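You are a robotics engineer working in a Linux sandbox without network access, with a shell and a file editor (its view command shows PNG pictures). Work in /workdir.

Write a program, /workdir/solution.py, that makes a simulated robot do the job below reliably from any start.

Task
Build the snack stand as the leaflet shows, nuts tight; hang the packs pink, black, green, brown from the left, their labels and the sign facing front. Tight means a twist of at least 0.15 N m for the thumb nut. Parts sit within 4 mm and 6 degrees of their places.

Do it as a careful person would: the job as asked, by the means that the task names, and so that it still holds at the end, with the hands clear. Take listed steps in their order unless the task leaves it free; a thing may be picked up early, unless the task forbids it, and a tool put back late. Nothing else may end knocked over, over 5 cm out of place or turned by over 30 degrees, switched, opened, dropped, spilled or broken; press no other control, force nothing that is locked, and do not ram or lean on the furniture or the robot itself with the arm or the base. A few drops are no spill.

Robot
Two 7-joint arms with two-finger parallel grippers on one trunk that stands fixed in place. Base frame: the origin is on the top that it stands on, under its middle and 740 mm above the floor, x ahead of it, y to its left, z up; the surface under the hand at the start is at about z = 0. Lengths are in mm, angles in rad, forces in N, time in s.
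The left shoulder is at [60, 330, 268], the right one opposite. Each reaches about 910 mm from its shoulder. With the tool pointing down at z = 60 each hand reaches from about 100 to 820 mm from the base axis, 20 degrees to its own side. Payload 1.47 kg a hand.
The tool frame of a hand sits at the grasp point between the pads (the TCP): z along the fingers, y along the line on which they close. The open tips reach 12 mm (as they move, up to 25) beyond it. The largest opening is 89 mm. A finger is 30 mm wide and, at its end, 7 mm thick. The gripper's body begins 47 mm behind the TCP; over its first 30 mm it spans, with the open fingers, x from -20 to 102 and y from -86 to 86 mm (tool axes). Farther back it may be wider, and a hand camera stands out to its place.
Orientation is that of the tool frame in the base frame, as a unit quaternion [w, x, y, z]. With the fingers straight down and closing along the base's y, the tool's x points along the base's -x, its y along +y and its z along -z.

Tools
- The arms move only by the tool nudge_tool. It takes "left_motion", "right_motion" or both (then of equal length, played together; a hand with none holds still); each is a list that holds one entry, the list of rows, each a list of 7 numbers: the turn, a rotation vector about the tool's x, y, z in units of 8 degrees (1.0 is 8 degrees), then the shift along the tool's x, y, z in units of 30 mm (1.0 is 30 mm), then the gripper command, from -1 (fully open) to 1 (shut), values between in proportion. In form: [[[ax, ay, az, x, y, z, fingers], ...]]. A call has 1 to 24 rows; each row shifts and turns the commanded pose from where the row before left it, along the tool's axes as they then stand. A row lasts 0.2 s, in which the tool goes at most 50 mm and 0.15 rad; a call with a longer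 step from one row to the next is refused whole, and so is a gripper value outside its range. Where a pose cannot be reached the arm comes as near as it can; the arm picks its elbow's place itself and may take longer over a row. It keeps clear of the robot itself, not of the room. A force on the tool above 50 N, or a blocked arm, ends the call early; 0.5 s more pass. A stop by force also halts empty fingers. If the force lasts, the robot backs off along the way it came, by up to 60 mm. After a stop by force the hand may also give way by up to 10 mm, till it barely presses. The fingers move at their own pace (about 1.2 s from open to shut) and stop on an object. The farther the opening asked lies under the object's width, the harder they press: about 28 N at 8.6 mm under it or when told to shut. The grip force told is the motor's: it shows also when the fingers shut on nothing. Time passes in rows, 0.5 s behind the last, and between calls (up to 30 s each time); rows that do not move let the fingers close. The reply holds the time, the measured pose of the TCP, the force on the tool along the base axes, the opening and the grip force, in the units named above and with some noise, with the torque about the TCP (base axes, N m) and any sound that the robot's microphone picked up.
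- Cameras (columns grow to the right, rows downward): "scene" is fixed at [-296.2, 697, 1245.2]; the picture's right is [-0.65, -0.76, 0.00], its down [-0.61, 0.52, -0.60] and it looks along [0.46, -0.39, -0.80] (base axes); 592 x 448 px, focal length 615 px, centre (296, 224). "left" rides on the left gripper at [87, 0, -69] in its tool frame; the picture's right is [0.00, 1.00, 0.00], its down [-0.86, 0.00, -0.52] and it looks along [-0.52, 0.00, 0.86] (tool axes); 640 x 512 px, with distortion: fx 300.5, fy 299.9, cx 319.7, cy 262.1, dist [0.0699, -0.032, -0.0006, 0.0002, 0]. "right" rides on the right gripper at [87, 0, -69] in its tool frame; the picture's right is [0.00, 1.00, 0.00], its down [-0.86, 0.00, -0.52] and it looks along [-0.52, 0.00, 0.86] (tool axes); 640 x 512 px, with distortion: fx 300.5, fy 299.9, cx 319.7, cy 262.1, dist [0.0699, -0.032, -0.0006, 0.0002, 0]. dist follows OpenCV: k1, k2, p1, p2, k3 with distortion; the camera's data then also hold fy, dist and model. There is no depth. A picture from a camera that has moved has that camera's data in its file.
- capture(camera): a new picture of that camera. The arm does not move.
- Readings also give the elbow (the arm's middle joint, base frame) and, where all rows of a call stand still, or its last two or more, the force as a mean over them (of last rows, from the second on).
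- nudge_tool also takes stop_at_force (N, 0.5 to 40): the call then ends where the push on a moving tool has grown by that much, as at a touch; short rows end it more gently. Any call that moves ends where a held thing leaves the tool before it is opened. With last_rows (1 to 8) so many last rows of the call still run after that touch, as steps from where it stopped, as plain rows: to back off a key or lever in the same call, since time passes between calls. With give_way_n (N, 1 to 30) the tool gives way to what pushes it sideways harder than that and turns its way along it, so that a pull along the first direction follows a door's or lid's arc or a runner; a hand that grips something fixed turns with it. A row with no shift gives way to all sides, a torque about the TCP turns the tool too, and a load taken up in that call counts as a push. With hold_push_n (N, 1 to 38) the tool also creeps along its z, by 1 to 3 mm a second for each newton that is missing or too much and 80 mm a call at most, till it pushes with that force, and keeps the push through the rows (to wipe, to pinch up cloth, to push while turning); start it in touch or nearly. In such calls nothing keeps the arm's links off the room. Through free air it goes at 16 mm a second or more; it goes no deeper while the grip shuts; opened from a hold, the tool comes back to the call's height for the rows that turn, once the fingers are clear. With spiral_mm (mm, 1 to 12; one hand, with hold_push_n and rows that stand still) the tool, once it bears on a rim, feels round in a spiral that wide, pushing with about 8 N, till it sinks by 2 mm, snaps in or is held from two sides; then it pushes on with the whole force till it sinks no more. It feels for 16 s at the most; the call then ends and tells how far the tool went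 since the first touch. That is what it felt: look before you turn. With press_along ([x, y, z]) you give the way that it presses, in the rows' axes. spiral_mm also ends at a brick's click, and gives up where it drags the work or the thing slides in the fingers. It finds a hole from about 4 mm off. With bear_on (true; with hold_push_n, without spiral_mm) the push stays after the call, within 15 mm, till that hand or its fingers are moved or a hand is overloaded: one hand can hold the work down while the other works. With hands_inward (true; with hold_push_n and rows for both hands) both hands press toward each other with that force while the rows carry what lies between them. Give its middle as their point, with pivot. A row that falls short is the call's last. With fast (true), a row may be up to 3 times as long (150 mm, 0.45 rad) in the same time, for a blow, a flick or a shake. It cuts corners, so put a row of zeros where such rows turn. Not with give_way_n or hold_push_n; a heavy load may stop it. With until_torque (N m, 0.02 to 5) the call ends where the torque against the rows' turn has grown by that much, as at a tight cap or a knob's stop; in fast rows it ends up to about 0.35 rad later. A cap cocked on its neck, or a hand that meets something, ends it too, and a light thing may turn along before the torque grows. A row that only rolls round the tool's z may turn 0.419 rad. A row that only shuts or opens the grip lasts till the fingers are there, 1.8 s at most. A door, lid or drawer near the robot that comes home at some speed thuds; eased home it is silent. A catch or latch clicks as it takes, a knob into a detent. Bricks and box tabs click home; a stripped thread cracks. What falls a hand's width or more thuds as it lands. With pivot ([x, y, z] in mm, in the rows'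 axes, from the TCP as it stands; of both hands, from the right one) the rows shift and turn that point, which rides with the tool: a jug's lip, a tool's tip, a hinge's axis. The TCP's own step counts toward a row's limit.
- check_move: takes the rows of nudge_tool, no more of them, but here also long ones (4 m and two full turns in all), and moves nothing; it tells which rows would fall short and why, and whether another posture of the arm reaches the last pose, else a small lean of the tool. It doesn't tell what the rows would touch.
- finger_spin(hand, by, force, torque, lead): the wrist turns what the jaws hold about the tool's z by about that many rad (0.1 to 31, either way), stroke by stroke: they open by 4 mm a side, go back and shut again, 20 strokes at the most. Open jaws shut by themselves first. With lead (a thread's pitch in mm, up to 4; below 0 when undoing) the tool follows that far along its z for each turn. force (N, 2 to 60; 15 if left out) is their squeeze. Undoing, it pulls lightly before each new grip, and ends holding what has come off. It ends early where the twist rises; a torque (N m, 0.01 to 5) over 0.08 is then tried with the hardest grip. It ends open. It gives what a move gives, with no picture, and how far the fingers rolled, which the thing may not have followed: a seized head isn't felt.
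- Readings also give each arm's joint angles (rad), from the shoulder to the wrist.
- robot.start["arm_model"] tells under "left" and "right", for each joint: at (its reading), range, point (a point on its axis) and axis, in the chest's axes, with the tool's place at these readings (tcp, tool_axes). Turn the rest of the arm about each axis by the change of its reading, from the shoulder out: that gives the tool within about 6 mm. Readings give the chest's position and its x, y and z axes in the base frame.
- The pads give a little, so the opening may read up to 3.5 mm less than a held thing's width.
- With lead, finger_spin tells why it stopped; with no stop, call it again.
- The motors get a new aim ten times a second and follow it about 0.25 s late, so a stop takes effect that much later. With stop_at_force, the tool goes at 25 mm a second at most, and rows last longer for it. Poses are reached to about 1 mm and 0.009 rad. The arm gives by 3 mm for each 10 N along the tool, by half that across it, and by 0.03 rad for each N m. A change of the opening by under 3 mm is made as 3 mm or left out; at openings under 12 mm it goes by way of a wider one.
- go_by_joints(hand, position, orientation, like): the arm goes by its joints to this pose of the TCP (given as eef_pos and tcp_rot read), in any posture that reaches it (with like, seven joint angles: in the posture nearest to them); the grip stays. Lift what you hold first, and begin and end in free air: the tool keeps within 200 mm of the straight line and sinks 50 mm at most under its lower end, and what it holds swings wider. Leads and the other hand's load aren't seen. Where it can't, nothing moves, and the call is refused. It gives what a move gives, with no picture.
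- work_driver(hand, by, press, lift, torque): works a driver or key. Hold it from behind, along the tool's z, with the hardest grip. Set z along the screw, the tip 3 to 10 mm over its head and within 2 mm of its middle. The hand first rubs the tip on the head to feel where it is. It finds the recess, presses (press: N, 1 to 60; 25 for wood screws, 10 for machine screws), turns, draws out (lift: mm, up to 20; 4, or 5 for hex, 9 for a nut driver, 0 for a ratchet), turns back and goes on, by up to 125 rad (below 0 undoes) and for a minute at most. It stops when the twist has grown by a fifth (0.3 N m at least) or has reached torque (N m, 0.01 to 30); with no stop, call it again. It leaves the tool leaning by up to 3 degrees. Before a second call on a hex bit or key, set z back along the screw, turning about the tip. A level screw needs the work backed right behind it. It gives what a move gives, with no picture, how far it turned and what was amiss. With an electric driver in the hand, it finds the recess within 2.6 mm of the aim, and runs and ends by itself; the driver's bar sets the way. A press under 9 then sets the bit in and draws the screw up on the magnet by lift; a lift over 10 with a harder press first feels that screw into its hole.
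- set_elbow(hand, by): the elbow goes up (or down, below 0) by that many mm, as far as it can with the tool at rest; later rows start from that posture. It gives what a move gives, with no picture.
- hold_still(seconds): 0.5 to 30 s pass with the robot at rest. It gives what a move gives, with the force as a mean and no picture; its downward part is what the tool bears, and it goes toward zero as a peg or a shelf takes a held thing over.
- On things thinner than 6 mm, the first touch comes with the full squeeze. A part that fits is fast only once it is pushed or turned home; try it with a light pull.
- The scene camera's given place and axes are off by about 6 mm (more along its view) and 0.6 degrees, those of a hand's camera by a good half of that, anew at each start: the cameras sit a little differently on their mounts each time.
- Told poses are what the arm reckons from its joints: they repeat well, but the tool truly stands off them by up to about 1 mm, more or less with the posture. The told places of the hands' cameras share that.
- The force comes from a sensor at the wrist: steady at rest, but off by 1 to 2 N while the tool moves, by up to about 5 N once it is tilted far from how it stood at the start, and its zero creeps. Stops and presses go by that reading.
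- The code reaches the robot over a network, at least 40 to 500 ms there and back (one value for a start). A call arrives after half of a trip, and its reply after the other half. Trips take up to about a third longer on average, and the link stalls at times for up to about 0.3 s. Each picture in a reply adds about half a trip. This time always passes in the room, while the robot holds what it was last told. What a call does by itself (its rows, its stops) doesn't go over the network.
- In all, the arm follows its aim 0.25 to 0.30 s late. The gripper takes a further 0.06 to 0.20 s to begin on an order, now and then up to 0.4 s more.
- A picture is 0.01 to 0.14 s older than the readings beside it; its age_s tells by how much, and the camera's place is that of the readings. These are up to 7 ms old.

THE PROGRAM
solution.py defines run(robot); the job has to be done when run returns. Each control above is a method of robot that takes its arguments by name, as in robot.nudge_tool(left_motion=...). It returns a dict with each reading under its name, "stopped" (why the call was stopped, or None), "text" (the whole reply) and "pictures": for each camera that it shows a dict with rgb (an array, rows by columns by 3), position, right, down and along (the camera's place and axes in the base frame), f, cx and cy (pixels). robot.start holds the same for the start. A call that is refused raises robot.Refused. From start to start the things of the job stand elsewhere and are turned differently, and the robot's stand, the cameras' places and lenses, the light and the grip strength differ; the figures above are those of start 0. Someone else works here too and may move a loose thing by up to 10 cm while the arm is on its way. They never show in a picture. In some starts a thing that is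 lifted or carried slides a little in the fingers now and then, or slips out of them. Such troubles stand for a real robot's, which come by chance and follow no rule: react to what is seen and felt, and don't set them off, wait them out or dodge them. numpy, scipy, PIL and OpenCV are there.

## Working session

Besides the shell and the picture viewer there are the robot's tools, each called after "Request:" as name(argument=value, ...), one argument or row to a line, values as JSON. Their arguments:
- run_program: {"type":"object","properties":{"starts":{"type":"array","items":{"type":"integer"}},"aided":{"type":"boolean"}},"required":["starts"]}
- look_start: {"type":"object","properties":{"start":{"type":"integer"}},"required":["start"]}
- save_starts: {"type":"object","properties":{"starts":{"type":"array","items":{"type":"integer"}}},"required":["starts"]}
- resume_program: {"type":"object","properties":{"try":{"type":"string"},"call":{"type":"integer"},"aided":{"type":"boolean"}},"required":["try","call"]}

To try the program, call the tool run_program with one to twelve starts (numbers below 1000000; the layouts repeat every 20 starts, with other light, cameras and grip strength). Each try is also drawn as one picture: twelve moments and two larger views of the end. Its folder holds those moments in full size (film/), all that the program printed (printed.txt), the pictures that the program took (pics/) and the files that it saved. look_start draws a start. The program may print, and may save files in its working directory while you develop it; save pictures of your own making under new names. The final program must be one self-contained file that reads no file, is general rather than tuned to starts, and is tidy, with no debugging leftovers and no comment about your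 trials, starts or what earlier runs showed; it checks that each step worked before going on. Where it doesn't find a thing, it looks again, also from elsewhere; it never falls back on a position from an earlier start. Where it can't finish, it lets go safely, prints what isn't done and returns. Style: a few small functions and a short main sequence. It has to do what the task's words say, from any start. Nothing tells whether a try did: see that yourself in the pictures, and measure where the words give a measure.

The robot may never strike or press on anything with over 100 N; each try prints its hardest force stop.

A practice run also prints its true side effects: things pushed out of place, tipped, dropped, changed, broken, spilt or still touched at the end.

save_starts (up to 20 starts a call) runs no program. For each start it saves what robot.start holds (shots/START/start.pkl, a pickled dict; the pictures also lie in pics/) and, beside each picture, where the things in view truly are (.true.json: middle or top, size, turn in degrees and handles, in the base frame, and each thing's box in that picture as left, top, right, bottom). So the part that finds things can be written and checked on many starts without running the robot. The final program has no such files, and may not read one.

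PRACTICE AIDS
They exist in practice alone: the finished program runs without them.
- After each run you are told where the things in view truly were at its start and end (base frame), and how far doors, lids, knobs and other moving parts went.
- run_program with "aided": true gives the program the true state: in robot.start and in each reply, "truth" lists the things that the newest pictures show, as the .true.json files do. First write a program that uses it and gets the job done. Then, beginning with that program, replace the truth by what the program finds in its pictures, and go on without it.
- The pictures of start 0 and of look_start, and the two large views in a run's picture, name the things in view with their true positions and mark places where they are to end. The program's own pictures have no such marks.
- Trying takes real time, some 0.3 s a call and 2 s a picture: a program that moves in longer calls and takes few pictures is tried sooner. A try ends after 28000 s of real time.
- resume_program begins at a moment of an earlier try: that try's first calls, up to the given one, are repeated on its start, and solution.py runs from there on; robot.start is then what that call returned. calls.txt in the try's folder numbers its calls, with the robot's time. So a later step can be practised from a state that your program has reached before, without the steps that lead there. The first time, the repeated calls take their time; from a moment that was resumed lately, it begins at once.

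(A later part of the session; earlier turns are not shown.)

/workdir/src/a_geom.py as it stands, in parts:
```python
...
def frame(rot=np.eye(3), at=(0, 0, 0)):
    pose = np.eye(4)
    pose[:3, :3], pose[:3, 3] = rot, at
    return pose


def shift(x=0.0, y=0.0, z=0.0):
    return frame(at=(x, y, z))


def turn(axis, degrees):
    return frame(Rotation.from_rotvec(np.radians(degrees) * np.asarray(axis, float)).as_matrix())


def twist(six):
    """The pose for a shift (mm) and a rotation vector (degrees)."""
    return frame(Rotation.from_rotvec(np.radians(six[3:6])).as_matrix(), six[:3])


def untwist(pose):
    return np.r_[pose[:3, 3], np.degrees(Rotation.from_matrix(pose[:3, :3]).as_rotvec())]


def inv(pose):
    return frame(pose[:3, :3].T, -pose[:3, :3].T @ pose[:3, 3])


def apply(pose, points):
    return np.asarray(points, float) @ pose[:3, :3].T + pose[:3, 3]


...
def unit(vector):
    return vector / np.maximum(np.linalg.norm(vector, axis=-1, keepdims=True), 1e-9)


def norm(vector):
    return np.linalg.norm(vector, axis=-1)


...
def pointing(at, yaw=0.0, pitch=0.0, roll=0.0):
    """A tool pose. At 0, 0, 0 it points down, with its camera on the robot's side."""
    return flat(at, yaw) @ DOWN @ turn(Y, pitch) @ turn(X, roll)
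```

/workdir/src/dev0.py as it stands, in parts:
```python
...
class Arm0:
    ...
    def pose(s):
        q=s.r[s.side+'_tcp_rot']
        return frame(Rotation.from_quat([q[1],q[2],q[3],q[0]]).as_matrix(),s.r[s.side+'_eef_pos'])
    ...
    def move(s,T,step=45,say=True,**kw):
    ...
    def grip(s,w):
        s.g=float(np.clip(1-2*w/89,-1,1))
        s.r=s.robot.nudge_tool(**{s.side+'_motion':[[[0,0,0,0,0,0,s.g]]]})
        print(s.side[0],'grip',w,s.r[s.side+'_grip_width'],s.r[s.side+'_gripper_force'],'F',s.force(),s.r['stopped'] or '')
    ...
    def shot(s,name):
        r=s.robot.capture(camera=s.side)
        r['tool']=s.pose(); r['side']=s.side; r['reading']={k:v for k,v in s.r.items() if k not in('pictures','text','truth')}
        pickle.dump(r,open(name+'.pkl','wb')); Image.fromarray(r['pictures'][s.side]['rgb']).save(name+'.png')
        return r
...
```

View /workdir/tmp/a.png

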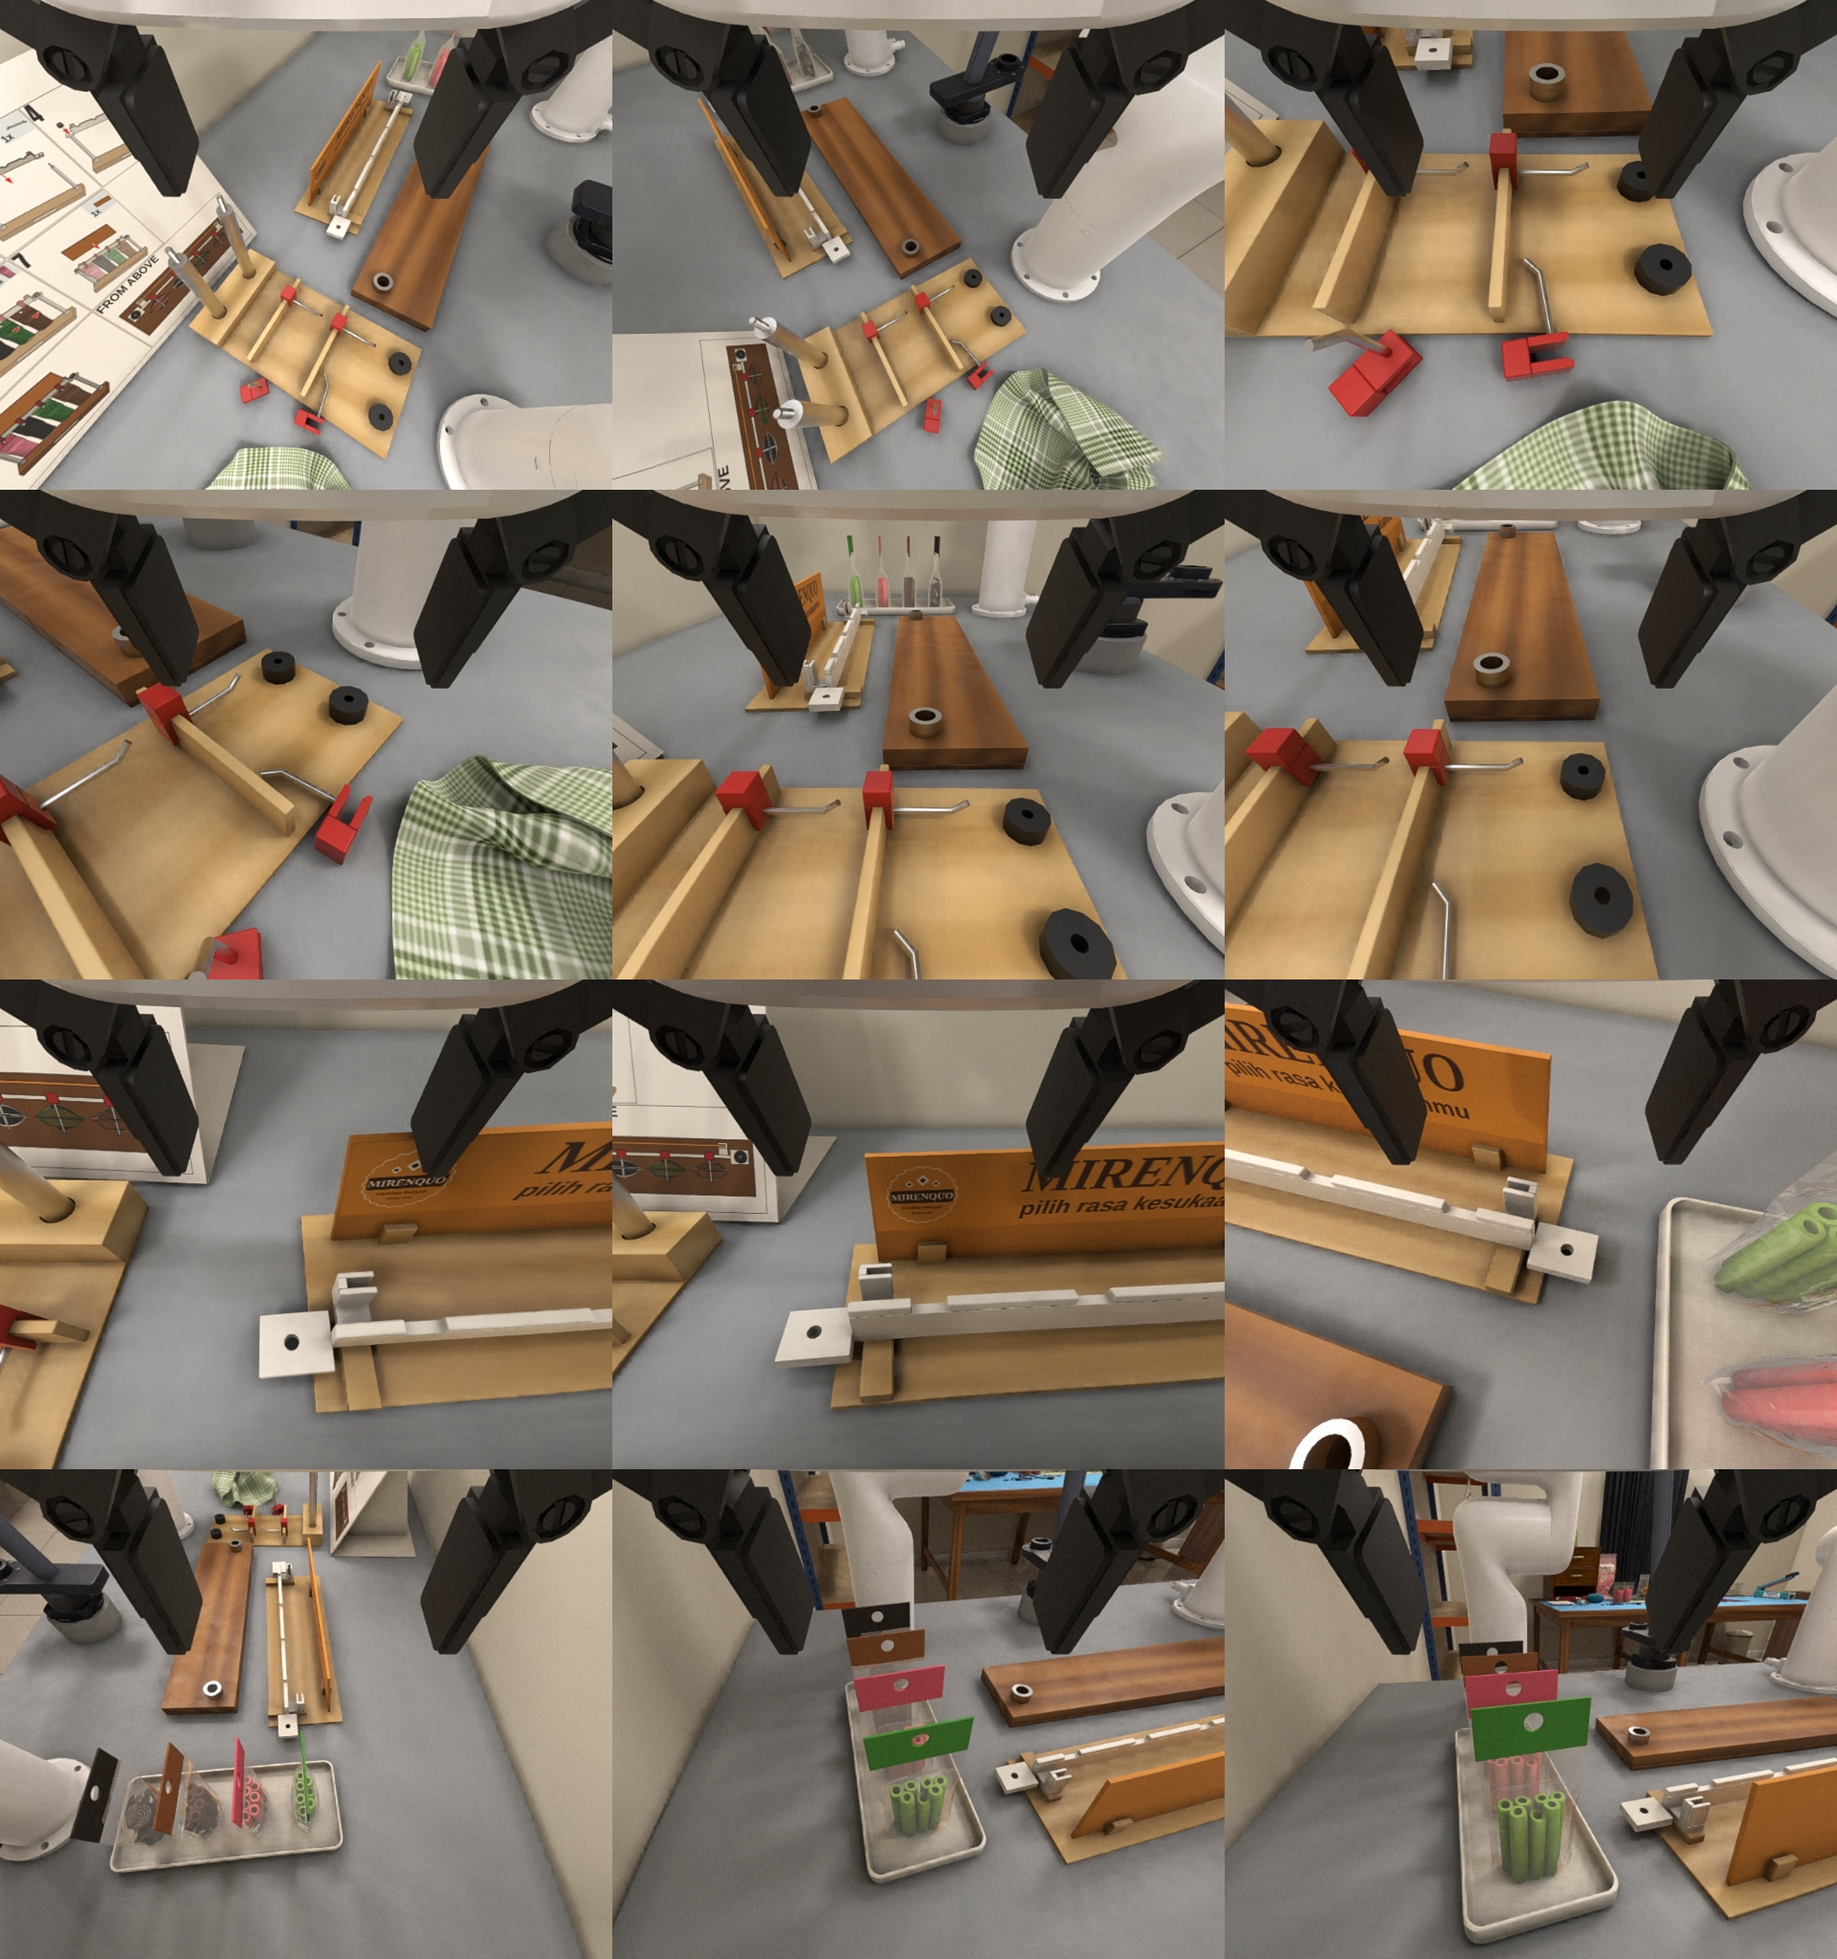

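```bash
cd /workdir
cat > src/b_cam.py <<'E'


# ---------------------------------------------------------------- pictures

class Picture:
    """A camera picture with its lens and its place."""

    def __init__(self, data, mount_error=np.eye(4)):
        self.rgb = np.ascontiguousarray(data["rgb"], np.uint8)
        left, _, right = np.linalg.svd(np.c_[data["right"], data["down"], data["along"]])
        self.told = frame(left @ right, data["position"])
        self.pose = self.told @ mount_error
        self.focal = np.array([data["f"], data.get("fy", data["f"])])
        self.centre = np.array([data["cx"], data["cy"]])
        self.dist = np.array(data.get("dist", np.zeros(5)), float)

    def distort(self, plane):
        k1, k2, p1, p2, k3 = self.dist
        x, y = plane[..., 0], plane[..., 1]
        r2 = np.minimum(x * x + y * y, 2.2)
        gain = 1 + r2 * (k1 + r2 * (k2 + r2 * k3))
        return np.stack([x * gain + 2 * p1 * x * y + p2 * (r2 + 2 * x * x),
                         y * gain + p1 * (r2 + 2 * y * y) + 2 * p2 * x * y], -1)

    def pixels(self, points):
        local = apply(inv(self.pose), points)
        return self.distort(local[..., :2] / np.maximum(local[..., 2:], 1.0)) * self.focal + self.centre

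    def rays(self, pixels):
        seen = (np.asarray(pixels, float) - self.centre) / self.focal
        plane = seen.copy()
        for _ in range(8):
            plane += seen - self.distort(plane)
        return unit(np.concatenate([plane, np.ones_like(plane[..., :1])], -1) @ self.pose[:3, :3].T)

    def at_height(self, pixels, z):
        rays = self.rays(pixels)
        return self.pose[:3, 3] + rays * (z - self.pose[2, 3]) / np.minimum(rays[..., 2:], -1e-3)
E
cat > devlib.py <<'E'
import pickle,glob,sys,json
for f in ('src/a_geom.py','src/b_cam.py'): exec(compile(open('/workdir/'+f).read(),f,'exec'))
np.set_printoptions(precision=2,suppress=True,linewidth=170)
def load(f,err=np.eye(4)):
    r=pickle.load(open(f,'rb')); p=Picture(r['pictures'][r['side']],err); p.tool=r['tool']; p.r=r; return p
E
cat > /tmp/t.py <<'E'
exec(open('devlib.py').read())
for n in 'h0 h1 h2 h3 h4 h5 r0 r1 p0 p1 p2 r2 s0'.split():
    p=load(f'runs/004_start5/{n}.pkl'); M=inv(p.tool)@p.told; print(n,M[:3,3],np.degrees(Rotation.from_matrix(M[:3,:3]).as_euler('ZXY')),p.focal,p.centre,p.dist)
for st in range(6):
  d=pickle.load(open(f'shots/{st}/start.pkl','rb'))
  for h in('left','right'):
    p=Picture(d['pictures'][h]);q=d[h+'_tcp_rot'];T=frame(Rotation.from_quat([*q[1:],q[0]]).as_matrix(),d[h+'_eef_pos'])
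    M=inv(T)@p.told; print(st,h,M[:3,3],np.degrees(Rotation.from_matrix(M[:3,:3]).as_euler('ZXY')),p.focal,p.centre,p.dist)
E
python3 /tmp/t.py
```

```text
h0 [ 86.11   0.08 -68.35] [ 90.04 -31.14  -0.09] [300.5 299.9] [319.7 262.1] [ 0.07 -0.03 -0.    0.    0.  ]
h1 [ 86.44   0.44 -68.19] [ 90.02 -31.16   0.08] [300.5 299.9] [319.7 262.1] [ 0.07 -0.03 -0.    0.    0.  ]
h2 [ 86.6   -0.01 -67.92] [ 90.06 -31.16  -0.08] [300.5 299.9] [319.7 262.1] [ 0.07 -0.03 -0.    0.    0.  ]
h3 [ 86.95   0.74 -68.71] [ 89.96 -31.15  -0.01] [300.5 299.9] [319.7 262.1] [ 0.07 -0.03 -0.    0.    0.  ]
h4 [ 86.89   0.41 -68.35] [ 90.01 -31.18  -0.04] [300.5 299.9] [319.7 262.1] [ 0.07 -0.03 -0.    0.    0.  ]
h5 [ 86.54   0.55 -68.36] [ 89.98 -31.13  -0.17] [300.5 299.9] [319.7 262.1] [ 0.07 -0.03 -0.    0.    0.  ]
r0 [ 86.36   0.16 -67.78] [ 89.95 -31.21  -0.15] [300.5 299.9] [319.7 262.1] [ 0.07 -0.03 -0.    0.    0.  ]
r1 [ 86.88   0.   -68.88] [ 89.94 -31.06  -0.15] [300.5 299.9] [319.7 262.1] [ 0.07 -0.03 -0.    0.    0.  ]
p0 [ 87.69   0.4  -69.03] [ 89.98 -31.12   0.05] [300.5 299.9] [319.7 262.1] [ 0.07 -0.03 -0.    0.    0.  ]
p1 [ 86.51   1.11 -69.06] [ 90.13 -31.16   0.13] [300.5 299.9] [319.7 262.1] [ 0.07 -0.03 -0.    0.    0.  ]
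p2 [ 86.44   0.58 -69.2 ] [ 90.09 -31.04   0.05] [300.5 299.9] [319.7 262.1] [ 0.07 -0.03 -0.    0.    0.  ]
r2 [ 87.54  -0.7  -69.36] [ 90.   -31.11  -0.09] [300.5 299.9] [319.7 262.1] [ 0.07 -0.03 -0.    0.    0.  ]
s0 [ 87.23  -0.79 -69.41] [ 90.03 -31.08   0.1 ] [300.5 299.9] [319.7 262.1] [ 0.07 -0.03 -0.    0.    0.  ]
0 left [ 86.7   0.7 -68.2] [ 89.96 -31.09  -0.11] [300.5 299.9] [319.7 262.1] [ 0.07 -0.03 -0.    0.    0.  ]
0 right [ 85.7    0.27 -69.2 ] [ 89.9  -31.15  -0.15] [300.5 299.9] [319.7 262.1] [ 0.07 -0.03 -0.    0.    0.  ]
1 left [ 86.2   0.2 -68.6] [ 90.04 -31.14   0.04] [300.5 299.9] [319.7 262.1] [ 0.07 -0.03 -0.    0.    0.  ]
1 right [ 86.4  -0.9 -69. ] [ 90.07 -31.15   0.07] [300.5 299.9] [319.7 262.1] [ 0.07 -0.03 -0.    0.    0.  ]
2 left [ 86.56  -0.56 -68.67] [ 89.98 -31.08   0.03] [300.5 299.9] [319.7 262.1] [ 0.07 -0.03 -0.    0.    0.  ]
2 right [ 87.74   0.14 -69.12] [ 90.05 -31.1    0.09] [300.5 299.9] [319.7 262.1] [ 0.07 -0.03 -0.    0.    0.  ]
3 left [ 86.16   0.27 -68.57] [ 90.02 -31.08   0.09] [300.5 299.9] [319.7 262.1] [ 0.07 -0.03 -0.    0.    0.  ]
3 right [ 86.16  -0.8  -69.17] [ 89.96 -31.05   0.03] [300.5 299.9] [319.7 262.1] [ 0.07 -0.03 -0.    0.    0.  ]
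4 left [ 86.5    0.47 -68.6 ] [ 89.97 -31.08   0.1 ] [300.5 299.9] [319.7 262.1] [ 0.07 -0.03 -0.    0.    0.  ]
4 right [ 86.36  -0.53 -69.17] [ 89.93 -31.09   0.11] [300.5 299.9] [319.7 262.1] [ 0.07 -0.03 -0.    0.    0.  ]
5 left [ 86.3   -0.33 -68.2 ] [ 90.01 -31.11  -0.08] [300.5 299.9] [319.7 262.1] [ 0.07 -0.03 -0.    0.    0.  ]
5 right [ 87.   -0.9 -69.2] [ 89.9  -31.1   -0.14] [300.5 299.9] [319.7 262.1] [ 0.07 -0.03 -0.    0.    0.  ]
```

```bash
cd /workdir; cat > exp.py <<'E'
def run(robot):
    L=Arm0(robot,'left');R=Arm0(robot,'right')
    R.go(pointing((380,-330,380),60))
    k=0
    for p,y,t,r in [((400,150,330),0,0,0),((420,150,330),30,0,0),((440,200,320),60,0,0),((400,100,330),-30,10,0),((420,100,330),-60,20,0),((400,150,330),-100,20,0),((400,250,330),-100,20,10),
                  ((380,200,420),0,0,0),((480,200,330),100,10,0),((470,150,330),150,10,0),((470,200,330),-160,20,0),((420,150,300),0,20,0)]:
        if L.go(pointing(p,y,t,r)): L.shot('L%02d'%k)
        k+=1
    L.go(pointing((380,100,330),0,0,0))
    for w in (60,30,16,0): L.grip(w); L.shot('Lw%d'%w)
    L.grip(89)
    L.go(pointing((380,400,380),-60)); k=0
    for p,y,t,r in [((400,50,330),0,0,0),((420,50,330),30,0,0),((440,100,320),60,0,0),((400,0,330),-30,10,0),((420,0,330),-60,20,0),((400,50,330),100,20,0),((400,100,330),100,20,10),
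                  ((380,0,420),0,0,0),((480,100,330),130,10,0),((470,50,330),170,10,0),((470,0,330),-140,20,0),((420,50,300),0,20,0)]:
        if R.go(pointing(p,y,t,r)): R.shot('R%02d'%k)
        k+=1
    T=pointing((380,-50,330),20); R.go(T)
    for d in (1,2,3,2,1,0,.3,.6,.9,.6,.3,0): R.move(shift(d,d,d)@T)
    for d in (.3,.6,.9,.6,.3,0): R.move(T@turn(Z,d)@turn(X,d))
E
```

```text
(no output)
```

Request:
run_program(
  starts=[7,10],
)

```text
start 7: the program ran to its end; ended at 127 s after 79 calls; force stops 0; side effects: none; picture: runs/005_start7/film.png
truly, at the start (base frame, mm): stand base middle [242.0, -12.0, 18.0], turned -94.0 degrees; post middle [412.0, 357.0, 101.0], turned -90.0 degrees; post middle [412.0, 293.0, 101.0], turned -90.0 degrees; notched rail middle [374.0, -22.0, 29.0], turned -89.0 degrees; stand sign middle [432.0, -21.0, 50.0], turned -89.0 degrees; hook middle [250.0, 357.0, 27.0], turned -90.0 degrees; pink wafer hang pack middle [334.0, -351.0, 77.0], turned -94.0 degrees; hook middle [312.0, 264.0, 20.0], turned -65.0 degrees; spiral biscuit hang pack middle [210.0, -341.0, 77.0], turned -94.0 degrees; hook middle [325.0, 357.0, 26.0], turned -90.0 degrees; green wafer hang pack middle [396.0, -356.0, 77.0], turned -94.0 degrees; hook middle [432.0, 245.0, 16.0], turned -58.0 degrees; chocolate wafer hang pack middle [272.0, -346.0, 77.0], turned -94.0 degrees; thumb nut middle [182.0, 389.0, 10.0], turned -13.0 degrees; thumb nut middle [179.0, 249.0, 8.0], turned 59.0 degrees; leaflet middle [577.0, 320.0, 133.0], turned -90.0 degrees
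truly, at the end (base frame, mm): stand base middle [242.0, -12.0, 18.0], turned -94.0 degrees; post middle [412.0, 357.0, 101.0], turned -90.0 degrees; post middle [412.0, 293.0, 101.0], turned -90.0 degrees; notched rail middle [374.0, -22.0, 29.0], turned -89.0 degrees; stand sign middle [432.0, -21.0, 50.0], turned -89.0 degrees; hook middle [250.0, 357.0, 27.0], turned -90.0 degrees; pink wafer hang pack middle [334.0, -351.0, 77.0], turned -94.0 degrees; hook middle [312.0, 264.0, 20.0], turned -65.0 degrees; spiral biscuit hang pack middle [210.0, -341.0, 77.0], turned -94.0 degrees; hook middle [325.0, 357.0, 26.0], turned -90.0 degrees; green wafer hang pack middle [396.0, -356.0, 77.0], turned -94.0 degrees; hook middle [432.0, 245.0, 16.0], turned -58.0 degrees; chocolate wafer hang pack middle [272.0, -346.0, 77.0], turned -94.0 degrees; thumb nut middle [182.0, 389.0, 10.0], turned -13.0 degrees; thumb nut middle [179.0, 249.0, 8.0], turned 59.0 degrees; rail rest middle [396.0, -21.0, 13.0], turned -89.0 degrees
7] F [ 0.   0.  -0.1] w 88.8 
r move [382. -48. 332.] err [-0.2 -0.3  0.4] [-0.    0.   -0.04] t 114.0 q [ 0.7  -0.18  0.02  1.93  0.    1.39 -2.77] F [ 0.2 -0.1 -0.1] w 88.8 
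r move [383. -47. 333.] err [-0.1  0.1  0.5] [-0.    0.   -0.04] t 114.8 q [ 0.7  -0.17  0.02  1.92  0.    1.39 -2.77] F [ 0.2 -0.1  0. ] w 88.8 
r move [382. -48. 332.] err [ 0.1 -0.1  0.2] [-0.    0.   -0.04] t 115.7 q [ 0.7  -0.17  0.02  1.93  0.    1.39 -2.77] F [ 0.   0.4 -0.1] w 88.8 
r move [381. -49. 331.] err [ 0.   0.  -0.1] [-0.    0.   -0.04] t 116.5 q [ 0.7  -0.18  0.02  1.94  0.    1.38 -2.77] F [0.3 0.1 0. ] w 88.8 
r move [380. -50. 330.] err [ 0.1  0.3 -0.3] [-0.    0.   -0.04] t 117.3 q [ 0.7  -0.18  0.02  1.94  0.    1.38 -2.78] F [0.2 0.5 0.2] w 88.8 
r move [380.3 -49.7 330.3] err [-0.2  0.  -0.6] [-0.    0.   -0.04] t 118.2 q [ 0.7  -0.18  0.02  1.94  0.    1.38 -2.78] F [ 0.5  0.1 -0.3] w 88.8 
r move [380.6 -49.4 330.6] err [-0.4 -0.3  0.2] [-0.    0.   -0.04] t 119.0 q [ 0.7  -0.18  0.02  1.94  0.    1.38 -2.78] F [0.2 0.3 0. ] w 88.8 
r move [380.9 -49.1 330.9] err [ 0.1  0.2 -0.4] [-0.    0.   -0.04] t 119.8 q [ 0.7  -0.18  0.02  1.94  0.    1.38 -2.77] F [0.  0.4 0. ] w 88.8 
r move [380.6 -49.4 330.6] err [ 0.4  0.5 -0.1] [-0.    0.   -0.04] t 120.7 q [ 0.7  -0.18  0.02  1.94  0.    1.38 -2.77] F [0.3 0.2 0.1] w 88.8 
r move [380.3 -49.7 330.3] err [-0.2 -0.1  0.4] [-0.    0.   -0.04] t 121.5 q [ 0.7  -0.18  0.02  1.94  0.    1.38 -2.78] F [0.5 0.3 0.1] w 88.8 
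r move [380. -50. 330.] err [ 0.   0.2 -0.5] [-0.    0.   -0.04] t 122.3 q [ 0.7  -0.18  0.02  1.95  0.    1.38 -2.78] F [0.1 0.3 0.1] w 88.8 
r move [380. -50. 330.] err [ 0.   0.2 -0.5] [-0.3  -0.   -0.34] t 123.2 q [ 0.7  -0.18  0.02  1.95  0.    1.38 -2.78] F [0.5 0.4 0. ] w 88.8 
r move [380. -50. 330.] err [-0.2  0.3 -0.6] [-0.09 -0.26 -0.05] t 124.0 q [ 0.7  -0.18  0.03  1.95 -0.    1.38 -2.76] F [ 0.1  0.4 -0.1] w 88.8 
r move [380. -50. 330.] err [-0.2  0.3 -0.6] [-0.24  0.23  0.1 ] t 124.8 q [ 0.69 -0.18  0.03  1.94 -0.    1.39 -2.75] F [ 0.4  0.3 -0.3] w 88.8 
r move [380. -50. 330.] err [-0.1  0.4 -0.6] [ 0.06  0.23 -0.05] t 125.7 q [ 0.7  -0.18  0.03  1.94 -0.    1.39 -2.76] F [ 0.4  0.3 -0.1] w 88.8 
r move [380. -50. 330.] err [ 0.2 -0.5  0.3] [-0.07  0.04  0.25] t 126.5 q [ 0.69 -0.18  0.02  1.94  0.    1.38 -2.76] F [ 0.8  0.1 -0.1] w 88.8 
r move [380. -50. 330.] err [-0.2  0.4 -0.3] [0.11 0.02 0.08] t 127.3 q [ 0.69 -0.18  0.02  1.94  0.    1.38 -2.77] F [ 0.1  0.4 -0.3] w 88.8

start 10: the program ran to its end; ended at 150 s after 79 calls; force stops 0; side effects: none; picture: runs/005_start10/film.png
truly, at the start (base frame, mm): stand base middle [223.0, 11.0, 18.0], turned -94.0 degrees; post middle [413.0, 355.0, 101.0], turned -89.0 degrees; post middle [414.0, 291.0, 101.0], turned -89.0 degrees; notched rail middle [366.0, 0.0, 29.0], turned -90.0 degrees; stand sign middle [423.0, 0.0, 50.0], turned -90.0 degrees; hook middle [250.0, 351.0, 27.0], turned -89.0 degrees; pink wafer hang pack middle [307.0, -367.0, 77.0], turned -101.0 degrees; hook middle [251.0, 287.0, 27.0], turned -89.0 degrees; spiral biscuit hang pack middle [186.0, -343.0, 77.0], turned -101.0 degrees; hook middle [325.0, 353.0, 26.0], turned -89.0 degrees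; green wafer hang pack middle [368.0, -379.0, 77.0], turned -101.0 degrees; hook middle [326.0, 289.0, 26.0], turned -89.0 degrees; chocolate wafer hang pack middle [247.0, -355.0, 77.0], turned -101.0 degrees; thumb nut middle [170.0, 328.0, 10.0], turned -162.0 degrees; thumb nut middle [187.0, 285.0, 10.0], turned -89.0 degrees; rail rest middle [388.0, 0.0, 13.0], turned -90.0 degrees
truly, at the end (base frame, mm): stand base middle [223.0, 11.0, 18.0], turned -94.0 degrees; post middle [413.0, 355.0, 101.0], turned -89.0 degrees; post middle [414.0, 291.0, 101.0], turned -89.0 degrees; notched rail middle [366.0, 0.0, 29.0], turned -90.0 degrees; stand sign middle [423.0, 0.0, 50.0], turned -90.0 degrees; hook middle [250.0, 351.0, 27.0], turned -89.0 degrees; pink wafer hang pack middle [307.0, -367.0, 77.0], turned -101.0 degrees; hook middle [251.0, 287.0, 27.0], turned -89.0 degrees; spiral biscuit hang pack middle [186.0, -343.0, 77.0], turned -101.0 degrees; hook middle [325.0, 353.0, 26.0], turned -89.0 degrees; green wafer hang pack middle [368.0, -379.0, 77.0], turned -101.0 degrees; hook middle [326.0, 289.0, 26.0], turned -89.0 degrees; chocolate wafer hang pack middle [247.0, -355.0, 77.0], turned -101.0 degrees; thumb nut middle [170.0, 328.0, 10.0], turned -162.0 degrees; thumb nut middle [187.0, 285.0, 10.0], turned -89.0 degrees; rail rest middle [388.0, 0.0, 13.0], turned -90.0 degrees
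F [0.4 0.1 0. ] w 88.8 
r move [382. -48. 332.] err [-0.6  0.   0.4] [-0.02  0.11  0.08] t 132.2 q [ 0.74 -0.17 -0.02  1.93 -0.    1.39 -2.77] F [ 0.3 -0.4 -0.1] w 88.8 
r move [383. -47. 333.] err [-0.4  0.4  0.1] [-0.02  0.11  0.08] t 133.3 q [ 0.74 -0.17 -0.02  1.92 -0.    1.39 -2.77] F [ 0.1  0.3 -0.2] w 88.8 
r move [382. -48. 332.] err [-0.2  0.   0.2] [-0.02  0.11  0.08] t 134.4 q [ 0.74 -0.17 -0.02  1.93 -0.    1.39 -2.77] F [-0.4  0.3  0.2] w 88.8 
r move [381. -49. 331.] err [-0.2 -0.1 -0.1] [-0.02  0.11  0.08] t 135.4 q [ 0.74 -0.18 -0.02  1.94 -0.    1.38 -2.77] F [-0.1 -0.1  0.2] w 88.8 
r move [380. -50. 330.] err [ 0.4 -0.3 -0.2] [-0.02  0.11  0.08] t 136.5 q [ 0.74 -0.18 -0.02  1.94 -0.    1.38 -2.77] F [0.2 0.1 0.2] w 88.8 
r move [380.3 -49.7 330.3] err [ 0.  -0.6 -0.4] [-0.02  0.11  0.08] t 137.6 q [ 0.74 -0.18 -0.02  1.94 -0.    1.38 -2.77] F [ 0.2 -0.1  0.6] w 88.8 
r move [380.6 -49.4 330.6] err [0.3 0.4 0.3] [-0.02  0.11  0.08] t 138.7 q [ 0.74 -0.18 -0.02  1.94 -0.    1.38 -2.77] F [ 0.  -0.1  0.3] w 88.8 
r move [380.9 -49.1 330.9] err [ 0.   0.1 -0.1] [-0.02  0.11  0.08] t 139.8 q [ 0.74 -0.18 -0.02  1.94 -0.    1.38 -2.77] F [-0.1 -0.1  0.3] w 88.8 
r move [380.6 -49.4 330.6] err [0.3 0.4 0.2] [-0.02  0.11  0.08] t 140.8 q [ 0.74 -0.18 -0.02  1.94 -0.    1.38 -2.77] F [ 0.3 -0.1  0.4] w 88.8 
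r move [380.3 -49.7 330.3] err [-0.4  0.5 -0.5] [-0.02  0.11  0.08] t 141.9 q [ 0.74 -0.18 -0.02  1.94 -0.    1.38 -2.77] F [0.2 0.3 0. ] w 88.8 
r move [380. -50. 330.] err [ 0.3 -0.3  0. ] [-0.02  0.11  0.08] t 143.0 q [ 0.74 -0.18 -0.02  1.94 -0.    1.38 -2.77] F [0.1 0.2 0. ] w 88.8 
r move [380. -50. 330.] err [ 0.2 -0.2  0. ] [-0.32  0.11 -0.22] t 144.0 q [ 0.74 -0.18 -0.02  1.94 -0.    1.38 -2.77] F [ 0.2 -0.1  0.1] w 88.8 
r move [380. -50. 330.] err [ 0.1 -0.1  0. ] [-0.05  0.21  0.06] t 145.1 q [ 0.74 -0.18 -0.02  1.94 -0.01  1.39 -2.76] F [0.4 0.2 0. ] w 88.8 
r move [380. -50. 330.] err [ 0.3 -0.1 -0.1] [-0.07 -0.09 -0.01] t 146.2 q [ 0.74 -0.18 -0.01  1.94 -0.02  1.38 -2.74] F [ 0.8 -0.5 -0.1] w 88.8 
r move [380. -50. 330.] err [ 0.   0.3 -0.2] [0.1  0.   0.29] t 147.2 q [ 0.74 -0.18 -0.01  1.94 -0.01  1.39 -2.74] F [ 0.4 -0.2 -0.1] w 88.8 
r move [380. -50. 330.] err [ 0.1  0.1 -0.2] [-0.05 -0.07  0.12] t 148.3 q [ 0.74 -0.18 -0.02  1.95 -0.01  1.38 -2.76] F [ 0.5 -0.4 -0.1] w 88.8 
r move [380. -50. 330.] err [ 0.   0.1 -0.3] [ 0.25 -0.07 -0.15] t 149.4 q [ 0.74 -0.18 -0.02  1.95 -0.01  1.38 -2.77] F [ 0.3 -0.1 -0.1] w 88.8
```

```bash
cd /workdir; grep -c REFUSED runs/005_*/printed.txt; cat > ba.py <<'E'
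exec(open('/workdir/devlib.py').read())
from scipy.sparse import lil_matrix
def tracks(P):
    sift=cv2.SIFT_create(3000,contrastThreshold=0.02,enable_precise_upscale=True)
    F=[]
    for p in P:
        g=cv2.cvtColor(p.rgb,cv2.COLOR_RGB2GRAY); m=np.full(g.shape,255,np.uint8); m[470:]=0
        cv2.fillPoly(m,[np.array([[0,512],[0,470],[165,315],[225,315],[225,400],[170,512]]),np.array([[640,512],[640,470],[480,315],[420,315],[420,400],[480,512]])],0)
        k,d=sift.detectAndCompute(g,m); px=np.array([a.pt for a in k]); F.append((px,d,p.rays(px),np.array([a.size for a in k])))
    M=[]
    for i in range(len(P)):
        for j in range(i):
            b=P[i].pose[:3,3]-P[j].pose[:3,3]
            for a,c in cv2.BFMatcher().knnMatch(F[i][1],F[j][1],2):
                if a.distance<.7*c.distance and F[i][3][a.queryIdx]<8:
                    r1,r2=F[i][2][a.queryIdx],F[j][2][a.trainIdx]
                    t=np.linalg.lstsq(np.c_[r1,-r2],-b,rcond=None)[0]; x=P[i].pose[:3,3]+r1*t[0]; y=P[j].pose[:3,3]+r2*t[1]
                    if norm(x-y)<14 and 120<t.min() and t.max()<700 and -15<x[2]<300 and norm(np.cross(r1,r2))>.1: M.append((i,j,*F[i][0][a.queryIdx],*F[j][0][a.trainIdx]))
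    return np.array(M)
def solve(P,M,base,free=0,lens=False):
    I,J=M[:,0].astype(int),M[:,1].astype(int)
    def res(x):
        E=twist(x[:6]); poses=np.array([b@E for b in base])
        if free:
            for k in range(len(P)):
                d=x[9+6*k:15+6*k]; poses[k,:3,3]+=d[:3]; poses[k,:3,:3]=twist(d)[:3,:3]@poses[k,:3,:3]
        p=P[0]; p.pose=np.eye(4); f0,d0=p.focal,p.dist
        if lens: p.focal=f0*(1+x[6]/100); p.dist=d0+np.array([x[7],x[8],0,0,0])/100
        r1=np.einsum('nij,nj->ni',poses[I,:3,:3],p.rays(M[:,2:4])); r2=np.einsum('nij,nj->ni',poses[J,:3,:3],p.rays(M[:,4:6]))
        p.focal,p.dist=f0,d0
        b=unit(poses[I,:3,3]-poses[J,:3,3]); e=np.einsum('ni,ni->n',np.cross(r1,r2),b)/np.sqrt(norm(np.cross(r1,b))**2+norm(np.cross(r2,b))**2)*300
        return np.r_[e,x[6:9]*1e-3,(x[9:].reshape(-1,6)/[.6,.6,.6,.1,.1,.1]).ravel()*.3]
    s=least_squares(res,np.zeros(9+6*len(P)*free),loss='soft_l1',f_scale=1.); s=least_squares(res,s.x,loss='cauchy',f_scale=.4)
    return s.x,np.median(np.abs(s.fun[:len(M)]))*1.48
NOM=frame(Rotation.from_euler('ZXY',[90,-31.12,0],degrees=True).as_matrix(),[86.6,0,-68.8])
if __name__=='__main__':
  for d in sys.argv[1:]:
    for h in 'LR':
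        P=[load(f) for f in sorted(glob.glob(f'{d}/{h}[01]*.pkl'))]; M=tracks(P); print(d,h,len(P),len(M))
        x,e=solve(P,M,[p.told for p in P]); print(' told',x[:6],round(e,3))
        x,e=solve(P,M,[p.tool@NOM for p in P]); print(' tool',x[:6],round(e,3))
        x,e=solve(P,M,[p.told for p in P],1); print(' free',x[:6],round(e,3),x[9:].reshape(-1,6).std(0))
        x,e=solve(P,M,[p.told for p in P],1,True); print(' lens',x[:9],round(e,3),x[9:].reshape(-1,6).std(0))
        print(np.array([untwist(inv(p.tool@NOM)@p.told) for p in P]).mean(0),np.array([untwist(inv(p.tool@NOM)@p.told) for p in P]).std(0))
E
time python3 ba.py runs/005_start7 runs/005_start10
```

```text
runs/005_start10/printed.txt:0
runs/005_start7/printed.txt:0
runs/005_start7 L 12 5965
 told [-0.26  1.54  1.75 -0.63  0.27 -0.63] 0.291
 tool [-0.56  2.09  0.46 -0.67  0.37 -0.78] 0.281
 free [-0.3   1.59  1.07 -0.64  0.28 -0.62] 0.186 [0.24 0.22 0.31 0.04 0.04 0.04]
 lens [-0.41  1.64  0.12 -0.67  0.32 -0.66  0.41  0.27 -0.08] 0.188 [0.27 0.23 0.36 0.04 0.04 0.05]
[ 0.01  0.06  0.27 -0.04  0.01 -0.03] [0.31 0.39 0.3  0.05 0.07 0.05]
runs/005_start7 R 12 2019
 told [ 0.11  0.33  0.2  -0.33 -0.08  0.04] 0.383
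 tool [ 0.11  1.14 -1.82 -0.37 -0.07  0.01] 0.349
 free [ 0.72  0.71 -0.5  -0.29 -0.21  0.25] 0.278 [0.2  0.2  0.48 0.03 0.03 0.07]
 lens [ 0.69  0.79 -1.88 -0.27 -0.19  0.21  0.63  0.63 -0.18] 0.279 [0.22 0.22 0.38 0.05 0.03 0.06]
[-0.06 -0.02 -0.51 -0.05 -0.   -0.07] [0.66 0.47 0.32 0.05 0.06 0.06]
runs/005_start10 L 12 7185
 told [-0.88 -0.95 -2.26  0.41 -0.18  0.29] 0.264
 tool [-1.06 -0.65 -3.72  0.35 -0.15  0.16] 0.307
 free [-0.68 -0.69 -2.38  0.44 -0.2   0.25] 0.216 [0.23 0.22 0.18 0.03 0.03 0.03]
 lens [-0.73 -0.54 -3.61  0.41 -0.17  0.22  0.39  0.25 -0.07] 0.215 [0.25 0.24 0.23 0.04 0.03 0.03]
[ 0.02 -0.02  0.45 -0.03 -0.03  0.06] [0.47 0.4  0.21 0.03 0.08 0.06]
runs/005_start10 R 12 2113
 told [-0.55  0.26 -2.58 -0.32 -0.02 -0.12] 0.299
 tool [-0.79  1.64 -4.42 -0.32  0.04 -0.25] 0.356
 free [-0.33  0.39 -3.04 -0.28 -0.05 -0.05] 0.247 [0.26 0.2  0.22 0.03 0.04 0.03]
 lens [-0.32  0.66 -6.65 -0.29 -0.04 -0.09  1.16  0.7  -0.25] 0.237 [0.29 0.21 0.22 0.04 0.04 0.03]
[-0.26 -0.06 -0.42 -0.05 -0.04  0.06] [0.78 0.62 0.35 0.05 0.07 0.08]
real	0m46.257s
user	1m14.665s
sys	0m0.523s
```

```bash
cd /workdir; cat > /tmp/t.py <<'E'
exec(open('ba.py').read())
E=twist(np.array([-0.8,-0.8,-2.3,0.43,-0.19,0.27]))
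out=[]
for n,box in (('L00',(20,300,340,512)),('Lw16',(160,300,480,512)),('Lw0',(160,300,480,512)),('Lw60',(60,300,380,512))):
    p=load(f'runs/005_start10/{n}.pkl',E); w=p.r['reading']['left_grip_width']; print(w)
    im=(255*(p.rgb/255.)**.5).astype(np.uint8); x0,y0,x1,y1=box; S=3
    im=cv2.resize(im[y0:y1,x0:x1],None,fx=S,fy=S,interpolation=cv2.INTER_CUBIC)
    p.pose=NOM@E
    tip=12+np.sqrt(55**2-(35.465-(88.8-w)/2)**2)-42.04
    for x in(-15,0,15):
        for z in(tip,tip-10,tip-20,tip-37):
            u=(p.pixels([x,-w/2,z])-[x0,y0]+.5)*S-.5; cv2.circle(im,tuple(np.round(u).astype(int)),2,(255,0,0),-1)
    out.append(im)
cv2.imwrite('tmp/a.png',np.vstack([np.hstack(out[:2]),np.hstack(out[2:])])[...,::-1])
E
sed -i 's/^if __name__==.__main__.:/if __name__=="__main__" and sys.argv[0].endswith("ba.py"):/' ba.py; python3 /tmp/t.py
```

```text
88.8
15.9
0.0
60.0
```

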